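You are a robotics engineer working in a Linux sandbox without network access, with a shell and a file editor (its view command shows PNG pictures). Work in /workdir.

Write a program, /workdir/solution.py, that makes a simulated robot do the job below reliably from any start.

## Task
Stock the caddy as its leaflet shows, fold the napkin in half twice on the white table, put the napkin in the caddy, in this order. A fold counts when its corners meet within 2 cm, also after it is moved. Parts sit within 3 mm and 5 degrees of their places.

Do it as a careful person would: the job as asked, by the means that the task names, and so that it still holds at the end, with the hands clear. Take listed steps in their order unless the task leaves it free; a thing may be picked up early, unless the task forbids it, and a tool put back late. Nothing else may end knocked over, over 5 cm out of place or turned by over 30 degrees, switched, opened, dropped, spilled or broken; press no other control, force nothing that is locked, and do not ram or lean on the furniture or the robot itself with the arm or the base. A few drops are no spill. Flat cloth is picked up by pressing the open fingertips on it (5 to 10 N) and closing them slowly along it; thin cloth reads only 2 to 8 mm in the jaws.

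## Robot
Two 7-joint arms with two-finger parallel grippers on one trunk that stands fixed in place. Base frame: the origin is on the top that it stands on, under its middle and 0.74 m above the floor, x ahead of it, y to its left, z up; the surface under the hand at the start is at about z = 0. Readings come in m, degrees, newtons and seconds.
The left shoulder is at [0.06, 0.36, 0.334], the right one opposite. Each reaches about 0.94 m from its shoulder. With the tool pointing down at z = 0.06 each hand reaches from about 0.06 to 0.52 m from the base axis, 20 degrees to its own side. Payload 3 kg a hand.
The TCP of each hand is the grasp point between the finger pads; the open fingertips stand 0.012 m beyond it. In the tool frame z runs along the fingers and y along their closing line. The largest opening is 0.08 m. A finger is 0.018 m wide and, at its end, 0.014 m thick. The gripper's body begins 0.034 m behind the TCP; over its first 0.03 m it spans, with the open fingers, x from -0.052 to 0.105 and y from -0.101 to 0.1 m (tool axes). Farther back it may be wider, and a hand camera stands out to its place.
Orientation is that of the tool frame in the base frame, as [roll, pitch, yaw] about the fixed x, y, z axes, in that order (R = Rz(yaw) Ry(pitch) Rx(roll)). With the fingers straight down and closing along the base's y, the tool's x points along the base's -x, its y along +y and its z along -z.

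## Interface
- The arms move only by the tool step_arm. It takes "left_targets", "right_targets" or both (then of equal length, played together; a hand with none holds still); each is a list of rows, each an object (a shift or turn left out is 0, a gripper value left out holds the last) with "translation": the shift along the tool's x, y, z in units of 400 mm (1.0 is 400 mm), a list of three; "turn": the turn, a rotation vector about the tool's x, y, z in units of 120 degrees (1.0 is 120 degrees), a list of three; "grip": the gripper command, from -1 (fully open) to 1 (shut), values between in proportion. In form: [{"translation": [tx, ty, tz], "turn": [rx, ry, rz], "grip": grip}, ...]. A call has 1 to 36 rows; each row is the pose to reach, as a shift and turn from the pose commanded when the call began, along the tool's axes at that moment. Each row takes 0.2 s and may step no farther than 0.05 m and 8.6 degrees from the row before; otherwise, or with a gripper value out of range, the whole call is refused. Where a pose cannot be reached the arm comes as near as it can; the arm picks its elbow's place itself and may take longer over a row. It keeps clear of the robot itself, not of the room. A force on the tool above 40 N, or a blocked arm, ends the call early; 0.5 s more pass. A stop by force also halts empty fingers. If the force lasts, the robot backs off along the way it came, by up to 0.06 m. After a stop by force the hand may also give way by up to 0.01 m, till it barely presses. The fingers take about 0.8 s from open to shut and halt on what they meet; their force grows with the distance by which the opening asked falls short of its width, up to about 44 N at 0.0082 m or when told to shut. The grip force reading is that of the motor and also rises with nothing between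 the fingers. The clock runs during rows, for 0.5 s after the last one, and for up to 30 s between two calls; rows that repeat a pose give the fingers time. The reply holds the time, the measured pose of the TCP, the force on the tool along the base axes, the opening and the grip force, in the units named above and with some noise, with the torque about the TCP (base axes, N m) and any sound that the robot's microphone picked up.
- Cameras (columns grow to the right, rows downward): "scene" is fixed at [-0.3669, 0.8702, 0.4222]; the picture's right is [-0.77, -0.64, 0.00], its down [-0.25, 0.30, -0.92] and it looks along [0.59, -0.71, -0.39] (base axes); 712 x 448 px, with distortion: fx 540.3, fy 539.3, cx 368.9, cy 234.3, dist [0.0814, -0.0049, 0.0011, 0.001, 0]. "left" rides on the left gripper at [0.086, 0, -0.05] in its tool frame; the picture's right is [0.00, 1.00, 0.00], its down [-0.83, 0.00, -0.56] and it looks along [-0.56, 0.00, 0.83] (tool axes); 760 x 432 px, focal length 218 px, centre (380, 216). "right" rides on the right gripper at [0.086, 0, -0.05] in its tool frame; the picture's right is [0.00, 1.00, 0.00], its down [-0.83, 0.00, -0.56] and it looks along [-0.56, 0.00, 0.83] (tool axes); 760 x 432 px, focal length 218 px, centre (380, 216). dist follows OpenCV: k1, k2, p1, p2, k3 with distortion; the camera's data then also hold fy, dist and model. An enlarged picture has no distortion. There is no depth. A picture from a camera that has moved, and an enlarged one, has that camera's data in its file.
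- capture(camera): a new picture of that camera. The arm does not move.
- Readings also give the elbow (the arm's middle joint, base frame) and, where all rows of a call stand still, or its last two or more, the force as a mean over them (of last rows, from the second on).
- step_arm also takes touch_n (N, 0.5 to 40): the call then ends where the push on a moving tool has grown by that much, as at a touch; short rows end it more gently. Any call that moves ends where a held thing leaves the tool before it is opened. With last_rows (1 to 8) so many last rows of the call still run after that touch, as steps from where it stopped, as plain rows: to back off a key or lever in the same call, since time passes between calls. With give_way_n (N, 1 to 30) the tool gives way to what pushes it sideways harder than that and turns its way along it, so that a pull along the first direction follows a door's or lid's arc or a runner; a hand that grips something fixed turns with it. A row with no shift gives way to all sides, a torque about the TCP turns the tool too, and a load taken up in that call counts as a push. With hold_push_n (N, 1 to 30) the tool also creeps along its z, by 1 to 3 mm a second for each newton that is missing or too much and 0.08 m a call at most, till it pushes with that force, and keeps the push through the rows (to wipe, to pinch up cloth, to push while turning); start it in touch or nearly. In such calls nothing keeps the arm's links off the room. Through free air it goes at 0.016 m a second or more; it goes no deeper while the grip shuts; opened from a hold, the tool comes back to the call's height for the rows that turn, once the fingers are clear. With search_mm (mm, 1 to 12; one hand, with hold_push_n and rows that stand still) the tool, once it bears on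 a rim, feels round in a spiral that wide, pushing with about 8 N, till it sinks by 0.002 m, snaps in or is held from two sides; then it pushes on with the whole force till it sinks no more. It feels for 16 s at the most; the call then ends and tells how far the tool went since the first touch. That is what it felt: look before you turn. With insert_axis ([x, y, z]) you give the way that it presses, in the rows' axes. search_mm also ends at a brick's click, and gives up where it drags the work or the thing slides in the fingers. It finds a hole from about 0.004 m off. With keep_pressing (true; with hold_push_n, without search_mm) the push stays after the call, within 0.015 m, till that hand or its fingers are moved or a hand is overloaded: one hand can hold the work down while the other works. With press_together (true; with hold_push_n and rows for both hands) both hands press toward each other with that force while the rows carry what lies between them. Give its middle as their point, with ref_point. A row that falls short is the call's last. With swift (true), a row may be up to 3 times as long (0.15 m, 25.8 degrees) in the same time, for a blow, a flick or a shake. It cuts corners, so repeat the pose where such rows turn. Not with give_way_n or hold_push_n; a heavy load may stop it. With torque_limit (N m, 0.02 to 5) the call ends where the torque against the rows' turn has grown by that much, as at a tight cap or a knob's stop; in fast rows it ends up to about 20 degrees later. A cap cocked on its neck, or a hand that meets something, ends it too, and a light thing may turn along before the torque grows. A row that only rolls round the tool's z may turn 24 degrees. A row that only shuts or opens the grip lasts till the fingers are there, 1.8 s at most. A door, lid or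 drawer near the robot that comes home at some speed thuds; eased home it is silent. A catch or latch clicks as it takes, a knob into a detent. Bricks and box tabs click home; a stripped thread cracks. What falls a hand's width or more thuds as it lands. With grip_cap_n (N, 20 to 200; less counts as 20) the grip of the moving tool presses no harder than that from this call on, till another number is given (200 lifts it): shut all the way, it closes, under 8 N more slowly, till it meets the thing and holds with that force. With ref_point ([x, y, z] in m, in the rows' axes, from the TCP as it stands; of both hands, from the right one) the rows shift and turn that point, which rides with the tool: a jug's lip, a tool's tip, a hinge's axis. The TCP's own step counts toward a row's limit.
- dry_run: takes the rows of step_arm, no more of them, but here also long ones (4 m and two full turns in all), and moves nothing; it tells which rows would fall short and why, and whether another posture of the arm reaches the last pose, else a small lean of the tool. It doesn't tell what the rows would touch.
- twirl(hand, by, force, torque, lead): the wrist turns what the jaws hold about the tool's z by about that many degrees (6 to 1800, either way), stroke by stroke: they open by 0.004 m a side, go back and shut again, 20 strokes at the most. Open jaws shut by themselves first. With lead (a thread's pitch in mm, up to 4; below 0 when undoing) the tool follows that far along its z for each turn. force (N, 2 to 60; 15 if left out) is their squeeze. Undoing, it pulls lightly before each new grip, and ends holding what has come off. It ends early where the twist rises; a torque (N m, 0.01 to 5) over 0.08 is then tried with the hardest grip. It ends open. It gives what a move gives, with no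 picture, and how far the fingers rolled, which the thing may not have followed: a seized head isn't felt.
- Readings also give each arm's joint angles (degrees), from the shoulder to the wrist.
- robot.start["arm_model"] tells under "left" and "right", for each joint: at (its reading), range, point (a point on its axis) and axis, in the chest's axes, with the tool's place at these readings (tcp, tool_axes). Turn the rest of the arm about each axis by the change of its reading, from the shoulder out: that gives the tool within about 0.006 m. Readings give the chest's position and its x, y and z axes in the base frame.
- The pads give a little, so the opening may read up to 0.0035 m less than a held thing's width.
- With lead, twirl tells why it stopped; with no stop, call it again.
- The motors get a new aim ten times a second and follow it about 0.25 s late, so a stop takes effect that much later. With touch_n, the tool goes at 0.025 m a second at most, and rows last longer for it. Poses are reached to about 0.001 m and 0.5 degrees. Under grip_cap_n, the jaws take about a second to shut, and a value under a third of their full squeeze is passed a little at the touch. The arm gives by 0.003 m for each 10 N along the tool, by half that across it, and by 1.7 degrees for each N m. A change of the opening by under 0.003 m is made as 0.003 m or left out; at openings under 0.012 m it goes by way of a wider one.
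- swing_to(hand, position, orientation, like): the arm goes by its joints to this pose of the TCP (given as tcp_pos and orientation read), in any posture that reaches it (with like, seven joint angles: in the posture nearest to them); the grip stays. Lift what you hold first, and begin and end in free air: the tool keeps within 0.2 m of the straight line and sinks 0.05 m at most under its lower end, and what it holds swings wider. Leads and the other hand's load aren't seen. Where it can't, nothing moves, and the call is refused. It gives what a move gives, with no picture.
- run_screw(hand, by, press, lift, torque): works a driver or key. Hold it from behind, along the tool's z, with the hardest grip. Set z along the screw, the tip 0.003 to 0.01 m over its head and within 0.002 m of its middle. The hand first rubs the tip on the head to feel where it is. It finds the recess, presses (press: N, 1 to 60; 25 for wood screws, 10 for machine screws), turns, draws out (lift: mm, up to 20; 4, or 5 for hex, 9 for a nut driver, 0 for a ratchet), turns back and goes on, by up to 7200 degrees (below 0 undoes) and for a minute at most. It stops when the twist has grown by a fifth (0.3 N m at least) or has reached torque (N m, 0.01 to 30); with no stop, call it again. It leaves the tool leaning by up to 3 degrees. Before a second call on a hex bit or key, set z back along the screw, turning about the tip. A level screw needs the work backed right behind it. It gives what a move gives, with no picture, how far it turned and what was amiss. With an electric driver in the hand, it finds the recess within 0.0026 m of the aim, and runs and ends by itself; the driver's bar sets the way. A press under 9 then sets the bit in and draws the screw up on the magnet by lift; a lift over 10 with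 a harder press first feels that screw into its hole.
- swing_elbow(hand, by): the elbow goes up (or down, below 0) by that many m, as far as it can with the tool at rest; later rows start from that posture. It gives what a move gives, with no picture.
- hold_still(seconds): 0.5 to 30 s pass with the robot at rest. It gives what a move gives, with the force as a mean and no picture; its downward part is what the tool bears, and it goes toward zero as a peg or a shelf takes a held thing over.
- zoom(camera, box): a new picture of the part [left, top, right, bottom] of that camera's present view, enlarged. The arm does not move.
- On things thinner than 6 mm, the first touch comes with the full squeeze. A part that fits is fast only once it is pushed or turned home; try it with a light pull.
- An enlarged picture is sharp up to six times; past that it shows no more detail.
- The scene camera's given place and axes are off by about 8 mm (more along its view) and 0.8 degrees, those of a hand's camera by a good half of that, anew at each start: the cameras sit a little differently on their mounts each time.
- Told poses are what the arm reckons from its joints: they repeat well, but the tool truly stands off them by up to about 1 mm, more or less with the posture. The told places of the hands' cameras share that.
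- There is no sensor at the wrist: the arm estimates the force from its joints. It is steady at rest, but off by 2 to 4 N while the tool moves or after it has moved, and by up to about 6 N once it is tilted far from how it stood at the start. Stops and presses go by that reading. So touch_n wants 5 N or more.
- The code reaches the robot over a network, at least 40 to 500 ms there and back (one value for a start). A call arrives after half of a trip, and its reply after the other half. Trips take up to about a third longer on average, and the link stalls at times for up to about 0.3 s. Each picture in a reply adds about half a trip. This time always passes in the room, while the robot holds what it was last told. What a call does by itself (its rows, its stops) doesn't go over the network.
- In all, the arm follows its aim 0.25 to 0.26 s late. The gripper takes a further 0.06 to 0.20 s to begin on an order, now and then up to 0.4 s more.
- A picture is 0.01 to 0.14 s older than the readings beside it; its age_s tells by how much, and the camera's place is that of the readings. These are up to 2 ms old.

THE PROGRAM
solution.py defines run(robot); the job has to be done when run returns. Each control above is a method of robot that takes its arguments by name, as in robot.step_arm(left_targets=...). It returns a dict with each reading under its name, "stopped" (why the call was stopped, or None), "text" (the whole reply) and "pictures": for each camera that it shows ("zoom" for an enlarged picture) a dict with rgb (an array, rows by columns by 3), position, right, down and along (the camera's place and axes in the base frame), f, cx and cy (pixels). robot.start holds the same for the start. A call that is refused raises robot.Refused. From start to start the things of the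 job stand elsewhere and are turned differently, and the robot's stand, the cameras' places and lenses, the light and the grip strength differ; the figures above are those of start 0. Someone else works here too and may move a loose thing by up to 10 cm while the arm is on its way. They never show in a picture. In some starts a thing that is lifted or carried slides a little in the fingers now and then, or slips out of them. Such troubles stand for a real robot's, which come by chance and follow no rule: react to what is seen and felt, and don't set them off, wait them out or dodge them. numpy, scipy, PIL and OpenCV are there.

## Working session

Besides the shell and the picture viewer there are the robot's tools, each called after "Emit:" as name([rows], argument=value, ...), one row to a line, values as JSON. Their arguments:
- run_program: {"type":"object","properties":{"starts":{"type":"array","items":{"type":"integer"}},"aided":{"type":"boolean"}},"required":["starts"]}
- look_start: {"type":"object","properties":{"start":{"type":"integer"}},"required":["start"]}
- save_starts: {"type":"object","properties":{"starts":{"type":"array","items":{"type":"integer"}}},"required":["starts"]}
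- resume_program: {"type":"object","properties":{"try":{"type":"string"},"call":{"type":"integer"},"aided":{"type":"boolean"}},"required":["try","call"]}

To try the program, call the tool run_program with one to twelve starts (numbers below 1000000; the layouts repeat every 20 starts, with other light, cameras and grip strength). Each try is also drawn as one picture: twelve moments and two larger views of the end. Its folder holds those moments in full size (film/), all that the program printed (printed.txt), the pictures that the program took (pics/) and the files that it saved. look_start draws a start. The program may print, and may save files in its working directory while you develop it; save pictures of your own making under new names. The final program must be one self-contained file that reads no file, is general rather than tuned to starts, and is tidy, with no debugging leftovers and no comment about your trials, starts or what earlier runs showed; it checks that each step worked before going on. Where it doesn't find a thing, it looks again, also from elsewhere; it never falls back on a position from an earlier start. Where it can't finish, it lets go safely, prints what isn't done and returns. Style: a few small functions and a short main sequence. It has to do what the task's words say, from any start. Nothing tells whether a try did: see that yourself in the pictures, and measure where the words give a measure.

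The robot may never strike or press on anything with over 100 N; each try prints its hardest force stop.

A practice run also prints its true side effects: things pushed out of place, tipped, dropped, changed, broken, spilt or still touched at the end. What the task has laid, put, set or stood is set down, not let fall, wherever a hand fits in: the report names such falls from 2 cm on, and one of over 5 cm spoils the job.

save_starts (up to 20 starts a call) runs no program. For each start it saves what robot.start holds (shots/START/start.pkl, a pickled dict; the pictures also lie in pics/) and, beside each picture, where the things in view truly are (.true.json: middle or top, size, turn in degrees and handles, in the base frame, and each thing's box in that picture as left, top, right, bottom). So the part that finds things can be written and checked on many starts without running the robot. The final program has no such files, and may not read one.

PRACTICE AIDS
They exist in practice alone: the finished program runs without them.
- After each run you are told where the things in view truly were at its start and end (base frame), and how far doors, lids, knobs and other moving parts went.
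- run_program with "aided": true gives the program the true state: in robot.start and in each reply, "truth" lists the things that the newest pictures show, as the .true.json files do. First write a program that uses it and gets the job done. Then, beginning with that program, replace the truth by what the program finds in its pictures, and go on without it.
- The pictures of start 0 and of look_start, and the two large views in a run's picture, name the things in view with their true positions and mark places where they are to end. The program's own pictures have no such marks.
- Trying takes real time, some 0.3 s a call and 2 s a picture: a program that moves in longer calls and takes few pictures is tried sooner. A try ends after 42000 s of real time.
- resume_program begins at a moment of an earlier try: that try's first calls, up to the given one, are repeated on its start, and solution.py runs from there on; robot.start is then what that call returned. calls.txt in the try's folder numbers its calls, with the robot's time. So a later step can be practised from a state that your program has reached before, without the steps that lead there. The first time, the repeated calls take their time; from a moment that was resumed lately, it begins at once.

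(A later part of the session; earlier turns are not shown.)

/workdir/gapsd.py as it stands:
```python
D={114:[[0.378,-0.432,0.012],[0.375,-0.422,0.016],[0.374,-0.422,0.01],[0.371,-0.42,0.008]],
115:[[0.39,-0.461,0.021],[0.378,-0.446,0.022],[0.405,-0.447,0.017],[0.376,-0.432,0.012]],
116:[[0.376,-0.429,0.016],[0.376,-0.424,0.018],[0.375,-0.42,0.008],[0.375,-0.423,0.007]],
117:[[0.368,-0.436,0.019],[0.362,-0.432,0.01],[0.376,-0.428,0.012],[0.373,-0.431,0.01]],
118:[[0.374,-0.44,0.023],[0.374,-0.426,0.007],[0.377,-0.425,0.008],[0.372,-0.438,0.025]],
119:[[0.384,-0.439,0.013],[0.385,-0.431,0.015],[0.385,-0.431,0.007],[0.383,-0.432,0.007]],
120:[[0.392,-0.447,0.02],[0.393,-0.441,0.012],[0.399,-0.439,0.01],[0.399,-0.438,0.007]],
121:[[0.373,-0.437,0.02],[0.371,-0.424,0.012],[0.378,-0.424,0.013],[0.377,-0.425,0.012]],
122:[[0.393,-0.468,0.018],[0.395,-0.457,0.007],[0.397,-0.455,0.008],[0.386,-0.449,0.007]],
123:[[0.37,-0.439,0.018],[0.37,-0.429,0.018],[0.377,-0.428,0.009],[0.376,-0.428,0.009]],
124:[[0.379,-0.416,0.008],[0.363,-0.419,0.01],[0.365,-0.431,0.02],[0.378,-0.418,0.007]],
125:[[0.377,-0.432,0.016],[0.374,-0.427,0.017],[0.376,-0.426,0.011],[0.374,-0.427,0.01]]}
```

```bash
cd /workdir && cat src/60_cloth*
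```

```text
# ---------------------------------------------------------------- handling the napkin

# The part of the table that both hands reach, the heading along which they draw the cloth side by side,
# and the bounds that they keep to while they work on it.
BENCH, AHEAD = np.array([0.38, -0.135]), 40
BOUNDS = np.float32([(0.12, -0.2), (0.3, -0.4), (0.78, -0.4), (0.78, -0.06), (0.54, -0.045), (0.54, 0.165),
                     (0.12, 0.165)])
BENCH_AXES = towards(np.array([AHEAD, AHEAD + 90]))
ASIDE = {"left": Pose(0.33, 0.14, 0.25, -45), "right": Pose(0.5, -0.5, 0.24, 0)}
OVERVIEW = Pose(0.51, -0.21, 0.29, 0, 30)
ALOFT = BENCH + (0.085, -0.01) @ BENCH_AXES, 0.35, AHEAD
TURNTABLE, STRIP_MIDDLE, STRIP_BEARING = np.array([0.36, -0.175]), np.array([0.42, -0.165]), 135
ANCHOR, LAUNCH, LAUNCH_BEARING = np.array([0.18, -0.04]), np.array([0.385, -0.01]), 80
# The right hand's way over the rim and into the tray's far corner, from the tray's middle and in the caddy's axes.
TOW = [Pose(0.03, 0.24, 0.03, 82, 10, 8), Pose(0.024, 0.17, 0.05, 82, 10), Pose(0.014, 0.04, 0.05, 76, 15),
       Pose(-0.004, -0.062, 0.04, 60, 20), Pose(-0.054, -0.076, 0.028, 50, 20, 5)]
SKIM, PLEAT, HANG, TAB = 0.019, 0.049, 0.145, 0.043
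# The ranges of the sides, and how far the outline may stray from them, after each fold and in the tray.
STRIP, SQUARE = ((0.155, 0.176), (0.31, 0.35), 0.016), ((0.152, 0.18), (0.152, 0.18), 0.018)
STOWED = (0.135, 0.19), (0.135, 0.19), 0.04
PATIENCE = 3000
OPEN_HAND = hand_points(WIDEST)


def bench(ahead, left):
    return BENCH + (ahead, left) @ BENCH_AXES


def see_napkin(arms):
    arms.swing("right", OVERVIEW)
    return Napkin(Chart(look(arms, BENCH, 0.28, 0), BENCH, 0.3, 0.002))


def see_tray(arms, caddy):
    """The napkin in or near the tray. The row of holes is left out of the picture, since the sauce is red too."""
    arms.move("right", Pose(*caddy.spot((0.06, 0.02)), 0.25, 0, 30))
    middle = caddy.spot(TRAY_MIDDLE)
    chart = Chart(look(arms, middle, 0.2, TRAY_FLOOR), middle, 0.2, TRAY_FLOOR + 0.004, 0.002)
    return Napkin(chart, caddy.beyond(chart.grid, np.array([0.16, 0.34]), (0.172, 0)) > 0, 0.18)


def eased(arms, hand, grasp):
    """Near its own shoulder an arm cannot press lightly, so the wrist is tipped away from it as far as needed."""
    outward = grasp.spot - arms.links[hand].shoulder
    tilt = 280 * max(0.445 - length(outward), 0) / np.cos(np.radians(grasp.yaw - heading(outward)))
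    return grasp._replace(tilt=tilt)


def clear_of_left(arms, grasp):
    """Whether the right hand and forearm would keep off the left hand."""
    left, forearm = arms.pose("left"), np.linspace(arms.links["right"].shoulder, grasp.spot)
    hands = [pose.place + pose.turn.apply(OPEN_HAND) for pose in (left, grasp)]
    return (cdist(*hands).min() > 0.06 and length(forearm - left.spot).min() > 0.115
            and length(grasp.spot - left.spot) > 0.205)


def workable(arms, hand, grasp):
    """Whether the hand has room for a pinch."""
    links, alone = arms.links[hand], arms.gap("left") > 0.03
    spots = (grasp.place + grasp.turn.apply(OPEN_HAND))[:, :2]
    return (-14 < grasp.tilt < 37 and length(grasp.spot - links.shoulder) < 0.76
            and abs(wrapped(grasp.yaw - links.middle_yaw(grasp.spot))) < (155 if alone else 120)
            and all(cv2.pointPolygonTest(BOUNDS, spot, False) > 0 for spot in spots)
            and (alone or clear_of_left(arms, grasp)))


def first_workable(arms, hand, napkin, grasps, berth=0.05):
    """The first of these pinches that can be made away from where one has just failed, or None."""
    grasps = (eased(arms, hand, grasp) for grasp in grasps
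              if napkin.bears(grasp) and all(length(grasp.spot - spot) > berth for spot in arms.failed_spots[-4:]))
    return next((grasp for grasp in grasps if workable(arms, hand, grasp)), None)


def check_hold(arms, hands):
    if not all(0.0011 < arms.gap(hand) < 0.02 for hand in hands):
        raise Trouble("the napkin is not between the fingers")


def shut(arms, hands, rise, thickest):
    """Eases off the table and shuts the jaws. Where the cloth halts them early, they bite again."""
    gap = max(map(arms.gap, hands))
    arms.grip(hands, [gap, gap, gap / 2, 0], rises=rise)
    for wider in (0.004, 0.004, 0.008):
        loose = [hand for hand in hands if arms.now[hand + "_grasp_force"] < 13 or arms.gap(hand) > thickest]
        if loose:
            print('   reshut',[(h,arms.gap(h),arms.now[h+'_grasp_force']) for h in loose]) #DEBUG
            arms.grip(loose, [max(map(arms.gap, loose)) + wider])
            arms.grip(loose, [0])
    print('   pinch',*[(h,vu(arms.pose(h).spot),round(arms.pose(h).yaw),round(arms.pose(h).tilt),arms.gap(h),round(arms.now[h+'_grasp_force'])) for h in hands],round(arms.now['time_s'])) #DEBUG
    check_hold(arms, hands)


def straddle(step, gap):
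    """The lean that puts the right fingertip so much lower than the left one."""
    return np.degrees(step / (gap + 0.014))


def stroke(arms, hands, widths, pinning=(0.0, 0.0), step=0.0):
    """Works the jaws through the widths with the fingertips pressed on the cloth. The pinning finger stays put."""
    gaps = np.r_[[widths[0]] * 4, np.linspace(*widths, int(np.ptp(widths) / 0.0036) + 2)]
    shifts, leans = np.outer(gaps[0] - gaps, pinning) / 2, straddle(step, gaps) - straddle(step, gaps[0])
    down = arms.pose([*hands][-1]).turn.inv().apply(-UP).tolist()
    stopped = arms.grip(hands, gaps, shifts, 0.0, leans, hold_push_n=8, insert_axis=down)["stopped"]
    if stopped and "left the tool" not in stopped:
        raise Trouble(f"a pinch ended early: {stopped}")
    return stopped


def skimming(grasp):
    """The pose in which the fingertips pass just over cloth that lies at the grasp's height."""
    return grasp.shifted(up=SKIM + abs(grasp.tilt) / 10000)


def gather(arms, grasps, wide, thickest=0.006, **options):
    """Pushes up a pleat and takes hold of it."""
    arms.travel({hand: [skimming(grasp)] for hand, grasp in grasps.items()})
    for _ in range(3):
        stopped = stroke(arms, grasps, (wide, 0.013), **options)
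        wide = max(map(arms.gap, grasps))
        if wide < 0.022:
            break
    shut(arms, grasps, 0.0015 if stopped else 0.004, thickest)


def hover(arms, grasps, gap):
    if None in grasps.values():
        raise Trouble("the napkin cannot be handled where it lies")
    for hand, grasp in grasps.items():
        arms.swing(hand, grasp.height(0.13))
    arms.travel({hand: [grasp.height(0.045)] for hand, grasp in grasps.items()}, gap=gap)


def pinch(arms, grasps, one_ply=False):
    arms.failed_spots += [grasp.spot for grasp in grasps.values() if grasp]
    hover(arms, grasps, PLEAT)
    gather(arms, grasps, PLEAT)
    if one_ply and max(map(arms.gap, grasps)) > 0.00245:
        raise Trouble("the fingers have caught more than one ply")
    arms.failed_spots.clear()


def trail(arms, ends, bearing, steps, **options):
    """Moves the cloth along the bearing by steps that are given as distances behind and above the ends."""
    arms.travel({hand: [end.shifted(-back * towards(bearing), up) for back, up in steps]
                 for hand, end in ends.items()}, **options)
    check_hold(arms, ends)


def lay_halves(arms, ends, bearing, hang=HANG):
    """Lays down cloth that hangs in two halves. A calm, shallow landing keeps their hems from tucking under."""
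    trail(arms, ends, bearing, [(hang + 0.09, hang + 0.03)], speed=0.14, ease=3)
    landing = [(hang + 0.08, hang + 0.01), (hang - 0.03, hang - 0.03), (0.02, 0.012), (0, 0)]
    trail(arms, ends, bearing, landing, speed=0.11, ease=3)
    cz(arms,'landed') #DEBUG
    lay_over(arms, SIDE, bearing, 0.05)


def span(arms):
    return length(arms.pose("left").place - arms.pose("right").place)


def abreast(arms, middle, z, bearing, apart):
    """Where both hands get when they move as one, to face the bearing on either side of a spot."""
    turn = wrapped(bearing + 90 - heading(arms.pose("left").spot - arms.pose("right").spot))
    return {hand: Pose(*(middle + side * apart / 2 * towards(bearing + 90)), z, arms.pose(hand).yaw + turn)
            for hand, side in SIDE.items()}


def lift(arms, middle, z, bearing, apart):
    """Raises both hands. They keep their distance while they turn to face the bearing."""
    left, right = map(arms.pose, SIDE)
    facing = wrapped(heading(left.spot - right.spot) - 90, bearing)
    halfway = abreast(arms, (left.spot + right.spot) / 4 + middle / 2, z / 2 + 0.04, (facing + bearing) / 2, apart)
    arms.travel({hand: [arms.pose(hand).shifted(up=0.06), halfway[hand], pose]
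                 for hand, pose in abreast(arms, middle, z, bearing, apart).items()}, speed=0.16, ease=3)
    check_hold(arms, SIDE)


def hold_apart(arms, apart, **options):
    arms.travel({hand: [pose] for hand, pose in abreast(arms, *ALOFT, apart).items()}, **options)


def pull_taut(arms):
    """Lifts the cloth and parts the hands till they feel it, then slackens a little."""
    lift(arms, *ALOFT, np.clip(0.225, span(arms) - 0.015, span(arms)))
    hold_apart(arms, 0.44, speed=0.02, touch_n=7)
    print('   taut %.3f'%span(arms),[round(float(arms.now[h+'_ft_force'][:2]@BENCH_AXES[1])) for h in SIDE]) #DEBUG
    hold_apart(arms, span(arms) - 0.007)


def shake(arms):
    arms.travel({hand: [pose] + [pose.shifted(up=0.06), pose.shifted(up=-0.06)] * 4 + [pose] * 5
                 for hand, pose in abreast(arms, *ALOFT, span(arms) - 0.008).items()}, speed=0.7, swift=True)
    hold_apart(arms, span(arms) + 0.008)


def lay_out(arms, z, releasing):
    """Swings the cloth's lower edge out and draws it towards the robot. A wide hold lands high and aslant."""
    apart = span(arms)
    slant = np.interp(apart, (0.305, 0.335), (0, 1))
    bearing, hang = AHEAD + 18 * slant, 0.265 - 0.05 * slant
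    end = bench(0.11 * slant - 0.115, -0.167 - 0.075 * slant) + apart / 2 * towards(bearing + 90)
    landing = [(hang, hang + 0.04), (hang - 0.04, hang - 0.025), (0.02, 0.012), (0, 0)]
    trail(arms, abreast(arms, end, 0.052 if slant else z, bearing, apart), bearing + 180, landing, speed=0.18)
    lay_over(arms, releasing, bearing + 180, 0.035)
    let_go(arms, releasing)


def lay_over(arms, hands, bearing, sweep):
    """The jaws open, and the rear finger tips the standing pleat over ahead."""
    shifts = np.outer([0.005, 0.015, 0.025, (0.015 + sweep) / 2, sweep], towards(bearing))
    arms.grip(hands, [0.02, 0.04, 0.04, 0.04, 0.04], shifts, [0, 0, 0.002, 0.008, 0.02])


def let_go(arms, hands):
    """Sets down what the hands hold and raises them."""
    holding = [hand for hand in hands if arms.gap(hand) < 0.03]
    astray = {hand: arms.pose(hand) for hand in holding if max(arms.pose(hand)[1:3]) > 0.08}
    with suppress(Trouble):
        arms.travel({hand: [pose._replace(y=min(pose.y, 0.05), z=0.06)] for hand, pose in astray.items()}, speed=0.12)
    if holding:
        arms.grip(holding, [0.04], rises=0.004)
    low = {hand: arms.pose(hand) for hand in hands if arms.pose(hand).z < 0.12}
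    outward = np.clip(max([0, *((BENCH - pose.spot) @ BENCH_AXES[0] - 0.05 for pose in low.values())]), 0, 0.08)
    arms.travel({hand: [pose.height(0.05)] for hand, pose in low.items() if pose.z < 0.04})
    with suppress(Trouble):
        arms.travel({hand: [pose.shifted(up=0.04), pose.shifted(outward * BENCH_AXES[0]).height(0.15)]
                     for hand, pose in low.items()}, gap=WIDEST)


def stand_back(arms):
    """Frees both hands and takes the left one out of the picture."""
    let_go(arms, SIDE)
    way = ASIDE["left"].spot - arms.pose("left").spot
    with suppress(Trouble):
        if span(arms) < 0.2:
            arms.move("left", arms.pose("left").shifted(0.45 * way, 0.03))
    if length(arms.pose("left").place - ASIDE["left"].place) > 0.01:
        arms.swing("left", ASIDE["left"])


def edge_grasps(hand, edges, score, turns=(0, 180)):
    """Pinches that close along the outline, the best first."""
    return [Pose(*(edge.spot + 0.015 * towards(edge.inward)), 0,
                 (edge.inward if hand == "left" else wrapped(edge.inward, 60, 180)) + turn)
            for edge in sorted(edges, key=score, reverse=True) for turn in turns]


def draw_out(arms, napkin):
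    """The left hand trails the cloth over the table. Unless it lies open behind the hand, it is first let hang."""
    yaw, held = AHEAD - 90, arms.pose("left")
    route = [held.height(0.07)]
    if napkin.heaped or (held.spot - napkin.middle) @ BENCH_AXES[1] < 0:
        far = Pose(*bench(0.01, -0.165), 0.475, yaw).leaning(AHEAD + 90, 25)
        arms.move("left", route.pop().height(0.13), far.shifted(0.015 * BENCH_AXES[1]))
        arms.move("left", far, speed=0.01)
    route += [Pose(*bench(0.115, 0.22), 0.09, yaw), Pose(*bench(0.135, 0.27), 0.08, yaw - 20)]
    arms.move("left", *route, speed=0.14)
    check_hold(arms, ["left"])


def corner_grasps(hand, napkin, tip):
    """Pinches along the hems next to a corner. They keep off a curled one, which a finger would crease for good."""
    least = 0.028 if tip.merit > FLAT_CORNER else 0.065
    return edge_grasps(hand, [edge for edge in napkin.edges if 0 < length(edge.spot - tip.spot) - least < 0.037],
                       lambda edge: edge.merit - 4 * length(edge.spot - tip.spot))


def hem_grasps(hand, napkin, end, bearing):
    """Pinches across a hem near one end, and likewise farther off a curled corner."""
    insets = np.arange(0.016 if napkin.flat_corner(end) else 0.046, 0.066, 0.004)
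    spots = napkin.nearest(end - SIDE[hand] * np.outer(insets, towards(bearing)))
    return [Pose(*(spot + depth * towards(bearing + 90)), 0, bearing - 180)
            for depth, spot in product((0.034, 0.05, 0.065), spots)]


def first_hold(arms, napkin):
    """A corner for the left hand, the leftmost one if the cloth lies open, or else an outlying piece of hem."""
    pull = BENCH_AXES[1] * (0 if napkin.heaped else 3)
    tips = sorted((tip for tip in napkin.tips if tip.merit > 0.2), key=lambda tip: -tip.merit - tip.spot @ pull)
    depths = (0.04, 0.044, 0.048, 0.052) if napkin.area < 0.3 * CLOTH ** 2 else ()
    across = [Pose(*(tip.spot + depth * towards(tip.inward)), 0, tip.inward + turn)
              for tip, depth, turn in product(tips, depths, (0, 180))]
    beside = [grasp for tip in tips for grasp in corner_grasps("left", napkin, tip)]
    hems = edge_grasps("left", napkin.edges, lambda edge: edge.merit + 2 * length(edge.spot - napkin.middle))
    return first_workable(arms, "left", napkin, across + beside + hems)


def second_hold(arms, napkin):
    """A piece of hem by a corner next to the held one. Near the opposite corner, the halves would hang together."""
    held = arms.pose("left").spot
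    farthest = min(length(napkin.outline - held).max() - 0.07, CLOTH)
    corners = [tip.spot for tip in napkin.tips if tip.merit > 0.3 and 0.22 < length(tip.spot - held) < farthest]

    def score(edge):
        away = length(edge.spot - held)
        by_corner = any(length(edge.spot - corner) < 0.06 for corner in corners)
        return edge.merit + 0.3 * by_corner - 5 * max(away - farthest, 0.24 - away, 0)

    edges = [edge for edge in napkin.edges if length(edge.spot - held) > 0.215]
    return first_workable(arms, "right", napkin, edge_grasps("right", edges, score, [0]))


def take_second_hold(arms):
    """The right hand tries another hem if it gets nothing or more than one ply."""
    with suppress(Trouble):
        return pinch(arms, {"right": second_hold(arms, see_napkin(arms))}, one_ply=True)
    let_go(arms, ["right"])
    pinch(arms, {"right": second_hold(arms, see_napkin(arms))})


def next_corner(arms, napkin):
    """A pinch at the corner where the hem from the left hand's corner ends, if that lies bare."""
    held, grasps = arms.pose("left").spot, []
    for tip in sorted(napkin.tips, key=lambda tip: -heading(tip.spot - held)):
        if tip.merit > 0.05 and 0.2 < length(tip.spot - held) < 0.325 and heading(tip.spot - held) > -35:
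            if tip.merit < FLAT_CORNER:
                grasps += hem_grasps("right", napkin, tip.spot, heading(held - tip.spot))
            grasps += corner_grasps("right", napkin, tip)
    return first_workable(arms, "right", napkin, grasps)


def shake_out(arms, napkin):
    """The left hand keeps a corner. Laid out with any piece of hem, the cloth bares the next corner for the right.
    Raising that corner turns the cloth over, and the left hand turns after it so as not to wring it."""
    arms.swing("right", ASIDE["right"])
    pinch(arms, {"left": first_hold(arms, napkin)}, one_ply=len(arms.failed_spots) < 3)
    draw_out(arms, napkin)
    arms.failed_spots.append(arms.pose("left").spot)
    take_second_hold(arms)
    pull_taut(arms)
    shake(arms)
    lay_out(arms, 0.05, ["right"])
    arms.move("left", Pose(*ANCHOR, 0.05, -10).leaning(90, 10), speed=0.1)
    pinch(arms, {"right": next_corner(arms, see_napkin(arms))})
    pull_taut(arms)
    if span(arms) > 0.23:
        arms.move("left", arms.pose("left")._replace(yaw=AHEAD - 255))
    shake(arms)
    lay_out(arms, 0.022, SIDE)


def slide(arms, start, end, turn):
    """The left hand presses on the napkin at one spot and slides it to another, turning it on the way."""
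    grasp = Pose(*start, 0, -60 - turn / 2)
    arms.swing("right", ASIDE["right"])
    hover(arms, {"left": grasp}, 0.07)
    arms.move("left", skimming(grasp))
    arms.grip(["left"], [0.07] * 5, hold_push_n=8)
    pivot = Pose(*TURNTABLE, arms.pose("left").z, grasp.yaw)
    turned = pivot._replace(yaw=grasp.yaw + turn)
    arms.move("left", pivot, turned, turned.shifted(end - TURNTABLE), speed=0.05, hold_push_n=8)
    print('   slid',vu(start),vu(end),round(turn)) #DEBUG


def far_hems(napkin):
    """The ends of each stretch of hem that faces away from the robot. A short one goes on past its tucked corner."""
    for right, left in napkin.sides():
        bearing, long = heading(left - right), length(left - right)
        merit = np.mean([napkin.weave(spot, bearing) for spot in napkin.nearest(np.linspace(right, left, 7)[1:-1])])
        if merit > 0.25 and 0.16 < long < 0.36 and abs(wrapped(bearing - AHEAD - 80)) < 40:
            for extra in np.outer(np.arange(5 if long < 0.26 else 1), 0.02 * towards(bearing)):
                yield (right, left + extra) if napkin.flat_corner(right) else (right - extra, left)


def hem_holds(arms, napkin):
    """A pinch for each hand near the ends of the far hem, or None."""
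    for right, left in [] if napkin.heaped else far_hems(napkin):
        grasps = {hand: first_workable(arms, hand, napkin, hem_grasps(hand, napkin, end, heading(left - right)), 0.01)
                  for hand, end in (("right", right), ("left", left))}
        if all(grasps.values()) and length(grasps["left"].spot - grasps["right"].spot) > 0.205:
            print('   hem',vu(right),vu(left),int(1000*length(left-right))) #DEBUG
            return grasps
    return None


def shape(napkin, ahead, across, stray, bearing=AHEAD):
    """The napkin's corners, if it lies as a rectangle with its sides in those ranges, else None."""
    corners = napkin.frame(bearing)
    sides, (least, most) = length(np.roll(corners, -1, 0) - corners), np.transpose([ahead, across] * 2)
    strays = [*length(napkin.nearest(corners) - corners),
              *(abs(cv2.pointPolygonTest(np.float32(corners), spot, True)) for spot in napkin.outline)]
    if (sides>least-0.05).all(): print('   shape',np.round(1000*sides).astype(int).tolist(),np.round(1000*np.array(strays[:4])).astype(int).tolist(),round(1000*max(strays[4:])),'dg',round(1000*float(np.diff(length(corners[:2]-corners[2:]))[0]))) #DEBUG
    return corners if np.all((least < sides) & (sides < most)) and max(strays) < stray else None


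def lying(arms, *shaped):
    """Stands back and gives the napkin's corners, provided that it lies smooth and has that shape."""
    stand_back(arms)
    napkin = see_napkin(arms)
    corners = shape(napkin, *shaped)
    if corners is None or not napkin.smooth(corners):
        raise Trouble("the napkin does not lie straight")
    return corners


def right_way_round(napkin, corners):
    """Two opposite corners of the cloth curl easily. They end between and under the plies if these hems end alike."""
    return napkin.red_edged(*corners[1:3]) == napkin.red_edged(*corners[2:])


def spread(arms):
    """Shakes the napkin out, then smooths it by its far hem till it lies square. Gives its corners."""
    smoothed = 0
    for _ in range(20):
        stand_back(arms)
        napkin = see_napkin(arms)
        corners = shape(napkin, (0.278, 0.335), (0.316, 0.342), 0.008 + 0.002 * smoothed)
        if smoothed >= 2 and corners is not None and right_way_round(napkin, corners):
            return corners
        grasps = hem_holds(arms, napkin) if smoothed < 6 and len(arms.failed_spots) < 4 else None
        if not grasps and (arms.now["time_s"] > PATIENCE or not first_hold(arms, napkin)):
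            break
        with suppress(Trouble):
            if grasps:
                pinch(arms, grasps)
                pull_taut(arms)
                lay_out(arms, 0.022, SIDE)
            else:
                smoothed = 0
                shake_out(arms, napkin)
            smoothed += 1
    raise Trouble("the napkin would not lie open")


def crosswise(corners):
    return heading(corners[2:].sum(0) - corners[:2].sum(0))


def fold_first(arms, corners):
    """Lifted by the middles of two opposite hems, the napkin hangs in halves and is laid down so."""
    grasps = {}
    for hand, near, far in (("right", *corners[:2]), ("left", *corners[:1:-1])):
        along, left = towards(heading(far - near) + np.array([0, 90]))
        grasp = Pose(*(far - CLOTH / 2 * along - SIDE[hand] * 0.014 * left), 0, heading(-left))
        grasps[hand] = eased(arms, hand, grasp)
    pinch(arms, grasps)
    apart = span(arms) + 0.003
    lift(arms, bench(0.03, -0.025), HANG + 0.05, AHEAD, apart)
    shot(arms,'hang1') #DEBUG
    lay_halves(arms, abreast(arms, bench(-0.072, -0.022), 0.022, AHEAD, apart), AHEAD + 180)


def brush(arms, starts, way):
    """The fingertips pass close over the cloth, which pushes curls and rucks out over its edge."""
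    arms.travel({hand: [arms.pose(hand).shifted(up=0.03), skimming(start).shifted(up=0.04), skimming(start)]
                 for hand, start in starts.items()}, gap=0.014)
    arms.travel({hand: [skimming(start).shifted(way)] for hand, start in starts.items()}, speed=0.08)
    cz(arms,'brushed') #DEBUG


def turn_end_over(arms, runs, bearing):
    """Takes the held end through an arc, each hand by its run, and leans the hands so that the hem falls ahead."""
    arc = towards(np.arange(30, 181, 25)) * (-0.5, 1) + (0.5, 0)
    arms.travel({hand: [arms.pose(hand)._replace(z=0.025 + 0.005 * share + 0.1 * rise, lean=0).shifted(share * run)
                        .leaning(bearing, 16 * min(1, 1.2 * share)) for share, rise in arc]
                 for hand, run in runs.items()}, speed=0.12)
    check_hold(arms, SIDE)
    cz(arms,'down') #DEBUG
    arms.grip(SIDE, [0.04])
    arms.travel({hand: [arms.pose(hand).shifted(0.06 * towards(bearing), 0.006)] for hand in SIDE}, speed=0.1)
    cz(arms,'swept') #DEBUG


def fold_second(arms, corners):
    """Both hands take the right end by its corners, turn it over, set it down low and brush it flat."""
    bearing = crosswise(corners)
    left, along = towards(bearing), towards(heading(corners[1] - corners[0]))
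    near = Pose(*(corners[0] + 0.022 * along + (TAB - 0.0285) * left), 0, bearing - 90, 0, 2)
    grasps = {"right": near, "left": near.shifted(0.125 * along)._replace(tilt=33)}
    runs = {"right": corners[3] - corners[0], "left": corners[2] - corners[1]}
    for hand in grasps:
        arms.swing(hand, grasps[hand].shifted(0.035 * SIDE[hand] * along, 0.115))
    arms.travel({hand: [grasp.height(0.045)] for hand, grasp in grasps.items()}, gap=0.057)
    gather(arms, grasps, 0.057, pinning=left)
    cz(arms,'pinched') #DEBUG
    turn_end_over(arms, {hand: run + (0.006 - 2 * TAB) * left + 0.005 * along for hand, run in runs.items()}, bearing)
    ends = {hand: grasps[hand].shifted(run) for hand, run in runs.items()}
    for _ in range(2):
        brush(arms, {hand: end.shifted(-0.115 * left, -0.0005) for hand, end in ends.items()}, 0.135 * left)
    arms.travel({hand: [end.height(0.06), end.shifted(-0.1 * left).height(0.15)] for hand, end in ends.items()},
                gap=WIDEST)


def take_closed_corner(arms):
    """All plies are joined where the creases meet, so they follow a pull there without shifting on each other."""
    for depth in (0.031, 0.038, 0.034, 0.042):
        corners = lying(arms, *SQUARE)
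        tip = corners[corners[:, 1].argmin()]
        inward = heading(corners.mean(0) - tip)
        grasps = {"right": eased(arms, "right", Pose(*(tip + depth * towards(inward)), 0, inward))}
        hover(arms, grasps, 0.052)
        with suppress(Trouble):
            return gather(arms, grasps, 0.052, 0.014)
    raise Trouble("the folded napkin could not be picked up")


def stow(arms, caddy):
    """Draws the folded napkin low over the caddy's rim into the tray."""
    take_closed_corner(arms)
    shot(arms,'pinch3'); report(arms,'pinch') #DEBUG
    route = [Pose(*caddy.spot(TRAY_MIDDLE + pose.spot), pose.z, caddy.angle + pose.yaw, *pose[4:]) for pose in TOW]
    arms.move("right", arms.pose("right").height(0.025), *route[:2], speed=0.07)
    check_hold(arms, ["right"])
    report(arms,'gate') #DEBUG
    arms.move("right", *route[2:], speed=0.07)
    report(arms,'in') #DEBUG
    arms.grip(["right"], [0.02, 0.04], rises=[0.001, 0.003])
    arms.move("right", arms.pose("right").shifted(up=0.05), Pose(*caddy.spot(), 0.2, 30, 20, 5))


def fetch(arms, caddy):
    """The right hand brings the napkin to the bench from in or near the caddy."""
    napkin, standing = see_tray(arms, caddy), {part: caddy.seat(part) for part in PARTS}
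    depths = ndimage.distance_transform_edt(napkin.mask)[napkin.mask]
    for spot, yaw in product(napkin.spots[np.argsort(-depths)[::25]], (0, -25)):
        grasp = eased(arms, "right", Pose(*spot, TRAY_FLOOR * (caddy.beyond(spot) < 0), yaw))
        if grasp.tilt < 36 and clearance(grasp.shifted(up=0.014), OPEN_HAND, caddy, standing) > 0.003:
            break
    else:
        raise Trouble("the napkin cannot be handled where it lies")
    arms.move("right", grasp.height(0.25), grasp.height(0.05), gap=PLEAT)
    gather(arms, {"right": grasp}, PLEAT)
    arms.move("right", grasp.height(0.33), Pose(*BENCH, 0.3, 0), Pose(*bench(0, 0.03), 0.05, 0), speed=0.14)
```

```bash
cd /workdir && cat src/50_clothsight.py src/90_main.py; cat rv.sh; cat exp/r2.py
```

```text
# ---------------------------------------------------------------- seeing the napkin

CLOTH, CHECKS, FLAT_CORNER = 0.33, 0.029, 0.25
Edge = namedtuple("Edge", "spot inward merit")


class Napkin:
    """The checked cloth as it lies in a chart. Its outline runs anticlockwise."""

    def __init__(self, chart, within=True, faintest=0.09):
        red, yellow, brightness = np.moveaxis(chart.shades, 2, 0)
        dye = red - 0.6 * np.maximum(yellow, 0)
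        table = (dye < 0.15) & (yellow < 0.3) & (brightness > -0.9) & (chart.rgb.max(-1) < 250)
        self.chart, dye = chart, within * (dye - (np.median(dye[table]) if table.any() else 0))
        patches, count = ndimage.label(closed(opened(dye > faintest, 1), 10))
        checks = ndimage.sum_labels(dye > 0.5, patches, np.arange(count + 1))
        if checks[1:].max(initial=0) < 1000:
            raise Trouble("the napkin is not in sight")
        self.mask = ndimage.binary_fill_holes(patches == 1 + checks[1:].argmax())
        self.outline = chart.outline(self.mask)
        self.spots, self.shade = chart.grid[self.mask], chart.logs[self.mask][:, 1]
        self.area, self.middle = len(self.spots) * chart.step ** 2, self.spots.mean(0)
        self.heaped = self.area < 0.53 * CLOTH ** 2

    def nearest(self, spots):
        return self.outline[length(self.outline - spots[..., None, :]).argmin(-1)]

    def weave(self, spot, bearing):
        """How clearly the checks near a spot run along and across the bearing, as they do along a hem."""
        near = length(self.spots - spot) < 0.045
        spots, shade = self.spots[near][::3], self.shade[near][::3]
        bearings = bearing + np.arange(-9, 10, 3)
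        waves = [np.exp(2j * np.pi / CHECKS * spots @ towards(bearings + side).T) for side in (0, 90)]
        return np.abs((shade - shade.mean()) @ waves).min(0).max() / (len(shade) * shade.std())

    @cached_property
    def tips(self):
        """The outline's sharp points. The merit is high at the cloth's own corners, where they lie flat."""
        around = towards(np.arange(0, 360, 5)) * np.array([0.02, 0.028, 0.036])[:, None, None]
        covered = self.chart.read(self.mask, self.outline[:, None, None] + around)
        angles = 360 * covered.mean((1, 2))
        tips = []
        for index in np.argsort(angles)[:np.sum(angles < 150)]:
            spot, inward = self.outline[index], heading(around[covered[index]].sum(0))
            if all(length(spot - tip.spot) > 0.03 for tip in tips):
                tips.append(Edge(spot, inward, self.weave(spot, inward + 45) - abs(angles[index] - 88) / 150))
        return tips

    @cached_property
    def edges(self):
        """Spots all along the outline. The merit is high at hems and low at folds."""
        chords = np.roll(self.outline, -30, 0) - np.roll(self.outline, 30, 0)
        return [Edge(spot, heading(chord) + 90, self.weave(spot, heading(chord)))
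                for spot, chord in zip(self.outline[::8], chords[::8])]

    def flat_corner(self, spot):
        return any(tip.merit > FLAT_CORNER and length(tip.spot - spot) < 0.02 for tip in self.tips)

    def sides(self):
        """Both ends of each straight stretch of the outline, the longest first."""
        ends = cv2.approxPolyDP(np.float32(self.outline), 0.025, True)[:, 0].astype(float)
        return sorted(zip(ends, np.roll(ends, -1, 0)), key=lambda side: -length(side[1] - side[0]))

    def bears(self, grasp):
        """Whether both fingertips would stand on cloth."""
        pads = np.array(list(product((-0.007, 0.007), (-0.029, -0.02, 0.02, 0.029))))
        return self.chart.read(self.mask, grasp.spot + pads @ towards(grasp.yaw + np.array([0, 90]))).all()

    def red_edged(self, first, last):
        """Whether the print runs out in a narrow red strip along this hem. At the opposite hem it does not."""
        spots, inward = self.nearest(np.linspace(first, last)[5:-5]), towards(heading(last - first) + 90)
        outer, inner = (self.chart.read(self.chart.logs[..., 1], spots + depth * inward) for depth in (0.009, 0.024))
        return outer.mean() > inner.mean()

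    def smooth(self, corners):
        """Whether the checks run undisturbed near all of these corners."""
        return all(self.weave(corner + 0.05 * towards(heading(corners.mean(0) - corner)),
                              heading(corners[1] - corners[0])) > 0.26 for corner in corners)

    def frame(self, bearing):
        """The corners where four lines along its edges meet, anticlockwise from the near right one."""
        middle, size, angle = cv2.minAreaRect(np.float32(self.outline))
        shares = (self.outline - middle) @ towards(np.array([angle, angle + 90])).T / size
        sectors = angle + heading(shares.T)
        lines = []
        for outward in wrapped(angle, bearing, 90) + np.array([180, 270, 0, 90]):
            aside = np.abs(wrapped(sectors - outward))
            edge = np.float32(1000 * self.outline[aside < max(40, np.sort(aside)[10])])
            way, through = cv2.fitLine(edge, cv2.DIST_HUBER, 0, 0, 0).reshape(2, 2) / 1000
            lines.append(np.cross(at(through, 1), at(way, 0)))
        corners = np.cross(lines, np.roll(lines, -1, 0))
        return corners[:, :2] / corners[:, 2:]


# ---------------------------------------------------------------- the job

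def fold_napkin(arms):
    """Leaves the napkin folded twice, with the corner where its creases meet turned towards the caddy."""
    fold_first(arms, spread(arms))
    corners = lying(arms, *STRIP)
    slide(arms, corners.mean(0), STRIP_MIDDLE, wrapped(STRIP_BEARING - crosswise(corners)))
    fold_second(arms, lying(arms, *STRIP))
    corners = lying(arms, *SQUARE)
    if length(corners[2:].mean(0) - corners[:2].mean(0)) > CLOTH / 2 + 0.009:
        raise Trouble("the halves of the second fold are unequal")
    slide(arms, corners.mean(0), LAUNCH, wrapped(LAUNCH_BEARING - heading(corners.mean(0) - corners[0])))
    stand_back(arms)


def check_tray(arms, caddy):
    corners = shape(see_tray(arms, caddy), *STOWED, caddy.angle)
    if corners is None or caddy.beyond(corners, TRAY_SIZE, TRAY_MIDDLE).max() > 0.015:
        raise Trouble("the napkin does not lie neatly in the tray")


def check_stock(arms, caddy):
    views = look_round(arms, caddy)
    for part in PARTS[4:]:
        if max(pinpoint(view, part.mark, caddy.seat(part), 0.005)[1] for view in views) < 0.28:
            raise Trouble(f"the {part.name} is no longer in its place")


def withdraw(arms):
    """Frees the hands. By the caddy, the right one rises straight and clear of the bottles before it opens wide."""
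    right = arms.pose("right")
    if right.y < -0.3 and arms.gap("left") > 0.03:
        arms.grip(["right"], [max(arms.gap("right"), 0.04)])
        arms.move("right", right.height(max(right.z, 0.22)))
    stand_back(arms)


def bring_back(arms, caddy):
    """Gets the napkin onto the bench again. If it does not show there, it is looked for by the caddy."""
    arms.failed_spots.clear()
    withdraw(arms)
    with suppress(Trouble):
        if see_napkin(arms).outline[:, 1].min() > -0.38:
            return
    fetch(arms, caddy)


def serve_napkin(arms, caddy):
    for tries_left in range(9, -1, -1):
        try:
            fold_napkin(arms)
            caddy = survey(arms, [], caddy)[0]
            stow(arms, caddy)
            check_tray(arms, caddy)
            return caddy
        except Trouble:
            if not tries_left or arms.now["time_s"] > PATIENCE:
                raise
        with suppress(Trouble):
            bring_back(arms, caddy)


def run(robot):
    arms, undone = Arms(robot), "the caddy is not fully stocked, and the napkin is neither folded nor put in"
    try:
        arms.swing("left", ASIDE["left"])
        caddy = stock_caddy(arms)
        undone = "the napkin does not lie folded twice in the caddy"
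        arms.move("right", arms.pose("right").height(0.22), gap=WIDEST)
        caddy = serve_napkin(arms, caddy)
        undone = "the caddy is not fully stocked"
        check_stock(arms, caddy)
        print("Done: the caddy is stocked and the folded napkin lies in it.")
    except Trouble as trouble:
        with suppress(Trouble):
            withdraw(arms)
        print(f"Not done: {undone}, because {trouble}.")
#!/bin/bash
# rv.sh exp start "extra"
python3 -c "from mnts import *; print('MNT=',MNTS[$2])" > exp/_var.py; echo "$3" >> exp/_var.py; ./build.sh exp/cl.py exp/$1.py exp/_var.py
def tow(arms,caddy,tow=None):
    route = [Pose(*caddy.spot(TRAY_MIDDLE + pose.spot), pose.z, caddy.angle + pose.yaw, *pose[4:]) for pose in tow or TOW]
    arms.move("right", arms.pose("right").height(0.025), *route[:2], speed=0.07)
    check_hold(arms, ["right"]); report(arms,'gate')
    arms.move("right", *route[2:], speed=0.07); report(arms,'in')
def leave(arms,caddy,tag):
    arms.move("right", arms.pose("right").shifted(up=0.05), Pose(*caddy.spot(), 0.2, 30, 20, 5))
    KIND[0]=tag; n=see_tray(arms,caddy); report(arms,tag); return n
def st(a): print('   pose',np.round(a.pose('right'),4).tolist(),a.now['right_ft_force'],a.gap('right'),a.now['right_joint angles'])
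def start(a):
    global CAP
    CAP=1e9; a.mount=np.array(MNT); KIND[0]='fold3'
    return Caddy(0.3572,-0.52,0)
def main(arms):
    caddy=start(arms)
    corners = lying(arms, *SQUARE); tip = corners[0]; inward = heading(corners.mean(0) - tip)
    grasps = {"right": eased(arms, "right", Pose(*(tip + DEPTH * towards(inward)+OFF*towards(inward+90)), 0, inward+TURN))}
    hover(arms, grasps, W); gather(arms, grasps, W, 0.014)
    report(arms,'pinch'); tow(arms,caddy)
    arms.grip(["right"], [0.02, 0.04], rises=[0.001, 0.003]); leave(arms,caddy,'tray')
```

```bash
cd /workdir && time python3 b3.py; cat v2b.py
```

```text
109_start79   red 0 ok 1 | pre len 163 164 k0 ext [-4  0] 0 TRUE 14 xy 9 | tray len 161 157 k0 ext [-6  3] 3 TRUE 15 xy 12
109_start80   red 0 ok 1 | pre len 166 169 k0 ext [ 6 -1] 6 TRUE 15 xy 7 | tray len 162 165 k0 ext [ 6 32] 32 TRUE 17 xy 10
109_start82   red 1 ok 1 | pre len 167 164 k0 ext [-1  2] 2 TRUE 13 xy 13 | tray len 159 162 k0 ext [0 9] 9 TRUE 18 xy 18
109_start83   red 0 ok 1 | pre len 170 171 k0 ext [2 3] 3 TRUE 14 xy 6 | tray len 168 168 k0 ext [3 6] 7 TRUE 14 xy 9
109_start84   red 1 ok 1 | pre len 167 168 k0 ext [0 1] 1 TRUE 17 xy 13 | tray len 156 162 k0 ext [0 0] 0 TRUE 16 xy 12
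109_start86   red 1 ok 1 | pre len 170 166 k0 ext [0 7] 7 TRUE 21 xy 14 | tray len 160 161 k0 ext [3 7] 8 TRUE 18 xy 16
109_start88   red 1 ok 1 | pre len 171 165 k0 ext [0 4] 4 TRUE 18 xy 14 | tray len 158 161 k0 ext [4 3] 5 TRUE 16 xy 13
112_start101  red 1 ok 1 | pre len 168 170 k0 ext [2 1] 2 TRUE 20 xy 12 | tray len 165 166 k0 ext [-1 -1] 0 TRUE 18 xy 10
112_start91   red 1 ok 0 | pre len 163 163 k0 ext [ 9 12] 15 TRUE 137 xy 136 | tray len 169 158 k1 ext [19 18] 27 TRUE 137 xy 134
112_start92   red 1 ok 1 | pre len 173 167 k0 ext [4 3] 5 TRUE 12 xy 9 | tray len 158 163 k0 ext [0 7] 7 TRUE 11 xy 8
112_start93   red 1 ok 1 | pre len 170 167 k0 ext [1 3] 3 TRUE 13 xy 11 | tray len 154 161 k0 ext [1 3] 3 TRUE 12 xy 10
112_start94   red 0 ok 1 | pre len 164 170 k0 ext [-2  2] 2 TRUE 19 xy 12 | tray len 155 155 k1 ext [-1 -1] 0 TRUE 18 xy 7
112_start95   red 0 ok 1 | pre len 166 166 k0 ext [2 0] 2 TRUE 13 xy 7 | tray len 163 162 k0 ext [-1  4] 4 TRUE 14 xy 12
112_start96   red 0 ok 1 | pre len 173 170 k0 ext [2 3] 3 TRUE 15 xy 11 | tray len 166 164 k0 ext [5 7] 8 TRUE 18 xy 15
112_start99   red 1 ok 0 | pre len 170 170 k0 ext [ 1 26] 26 TRUE 25 xy 24 | tray len 168 164 k1 ext [0 0] 0 TRUE 31 xy 27
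116_start102  red 0 ok 1 | pre len 166 166 k0 ext [-3  0] 0 TRUE 12 xy 8 | tray len 165 161 k0 ext [1 4] 4 TRUE 14 xy 9
116_start103  red 1 ok 1 | pre len 170 173 k0 ext [3 4] 5 TRUE 14 xy 6 | tray len 161 167 k0 ext [1 6] 6 TRUE 18 xy 13
116_start104  red 1 ok 1 | pre len 172 170 k0 ext [2 6] 6 TRUE 14 xy 6 | tray len 158 165 k0 ext [-1  3] 3 TRUE 15 xy 9
116_start105  red 1 ok 1 | pre len 169 170 k0 ext [2 1] 2 TRUE 14 xy 10 | tray len 158 161 k0 ext [4 3] 5 TRUE 19 xy 16
116_start106  red 1 ok 1 | pre len 175 166 k0 ext [-1 -2] 0 TRUE 29 xy 29 | tray len 169 160 k0 ext [0 1] 1 TRUE 27 xy 27
116_start108  red 1 ok 1 | pre len 172 169 k0 ext [2 2] 3 TRUE 15 xy 8 | tray len 160 166 k0 ext [0 5] 5 TRUE 16 xy 10
116_start110  red 1 ok 1 | pre len 169 168 k0 ext [1 7] 8 TRUE 16 xy 10 | tray len 160 166 k0 ext [-1  8] 8 TRUE 11 xy 9
116_start111  red 0 ok 1 | pre len 169 168 k0 ext [-1  3] 3 TRUE 16 xy 14 | tray len 169 167 k0 ext [ 9 11] 14 TRUE 20 xy 20
116_start112  red 1 ok 1 | pre len 172 167 k0 ext [ 3 13] 13 TRUE 14 xy 10 | tray len 162 167 k0 ext [3 9] 9 TRUE 13 xy 11
116_start113  red 1 ok 1 | pre len 171 168 k0 ext [5 8] 9 TRUE 16 xy 11 | tray len 160 162 k0 ext [4 7] 8 TRUE 16 xy 15
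118_start114  red 1 ok 1 | pre len 173 172 k0 ext [-1 10] 10 | tray len 161 168 k0 ext [0 8] 8 TRUE 14 xy 14
118_start115  red 1 ok 1 | pre len 166 167 k0 ext [12 13] 18 | tray len 162 160 k1 ext [ 6 -6] 6 TRUE 33 xy 33
118_start116  red 1 ok 1 | pre len 168 168 k0 ext [0 5] 5 | tray len 157 163 k0 ext [-2  5] 5 TRUE 12 xy 9
118_start117  red 1 ok 1 | pre len 172 168 k0 ext [3 5] 6 | tray len 159 161 k0 ext [6 3] 7 TRUE 15 xy 15
118_start118  red 1 ok 1 | pre len 171 172 k0 ext [0 4] 4 | tray len 158 164 k0 ext [-1  2] 2 TRUE 22 xy 15
118_start119  red 1 ok 1 | pre len 175 172 k0 ext [ 3 12] 12 | tray len 161 168 k0 ext [-1  5] 5 TRUE 10 xy 8
118_start120  red 1 ok 1 | pre len 173 169 k0 ext [5 5] 7 | tray len 163 162 k0 ext [4 2] 4 TRUE 17 xy 11
118_start121  red 1 ok 1 | pre len 171 168 k0 ext [-1  2] 2 | tray len 158 161 k0 ext [5 5] 7 TRUE 16 xy 14
118_start122  red 1 ok 1 | pre len 172 171 k0 ext [1 6] 6 | tray len 154 161 k0 ext [ 2 13] 13 TRUE 23 xy 20
118_start123  red 1 ok 1 | pre len 163 162 k0 ext [4 4] 5 | tray len 153 157 k0 ext [-4  2] 2 TRUE 16 xy 13
118_start124  red 0 ok 1 | pre len 169 168 k0 ext [-2  1] 1 | tray len 171 167 k0 ext [14 10] 17 TRUE 24 xy 21
118_start125  red 1 ok 1 | pre len 169 167 k0 ext [1 7] 7 | tray len 160 165 k0 ext [-1  4] 4 TRUE 8 xy 6
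"""v2b.py run start... : charts of the square before the stow and in the tray (final-build runs)"""
import sys,glob,json,cv2,numpy as np,os
import final_r118 as S
from gapsd import D
def view(f):
    j=json.load(open(f[:-3]+'json')); j['rgb']=cv2.imread(f)[...,::-1]
    return S.View(j,np.zeros(6))
def zooms(run,s): return sorted(glob.glob(f'runs/{run}_start{s}/pics/*_zoom.png'),key=lambda f:int(os.path.basename(f).split('_')[0]))
if __name__=='__main__':
    run=sys.argv[1]; cells=[]
    for s in sys.argv[2:]:
        fs=zooms(run,s); row=[]
        v=view(fs[-6]); n=S.Napkin(S.Chart(v,S.BENCH,0.3,0.002))
        ch=S.Chart(v,n.middle,0.125,0.004,0.0005); a=ch.rgb[...,::-1].astype(np.uint8).copy()
        a=cv2.warpAffine(a,cv2.getRotationMatrix2D((250,250),-35+0,1),(501,501))
        v=view(fs[-5]); ch=S.Chart(v,(0.328,-0.52),0.125,0.012,0.0005); b=ch.rgb[...,::-1].astype(np.uint8).copy()
        for i,c in enumerate(D.get(int(s),[])):
            sp=v.spots(v.pixels(np.array(c)),0.012); p=((sp-ch.origin)/ch.step)[::-1].astype(int)
            cv2.circle(b,tuple(map(int,p)),2,(0,255,0),-1); cv2.putText(b,str(i),tuple(map(int,p+3)),0,0.4,(255,255,0),1)
        cv2.putText(a,s,(3,20),0,0.7,(0,200,0),2)
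        cells.append(np.hstack([a,b]))
    while len(cells)%2: cells.append(0*cells[0])
    cv2.imwrite('view/m.jpg',np.vstack([np.hstack(cells[i:i+2]) for i in range(0,len(cells),2)]))
real	0m11.263s
user	0m16.175s
sys	0m0.775s
```

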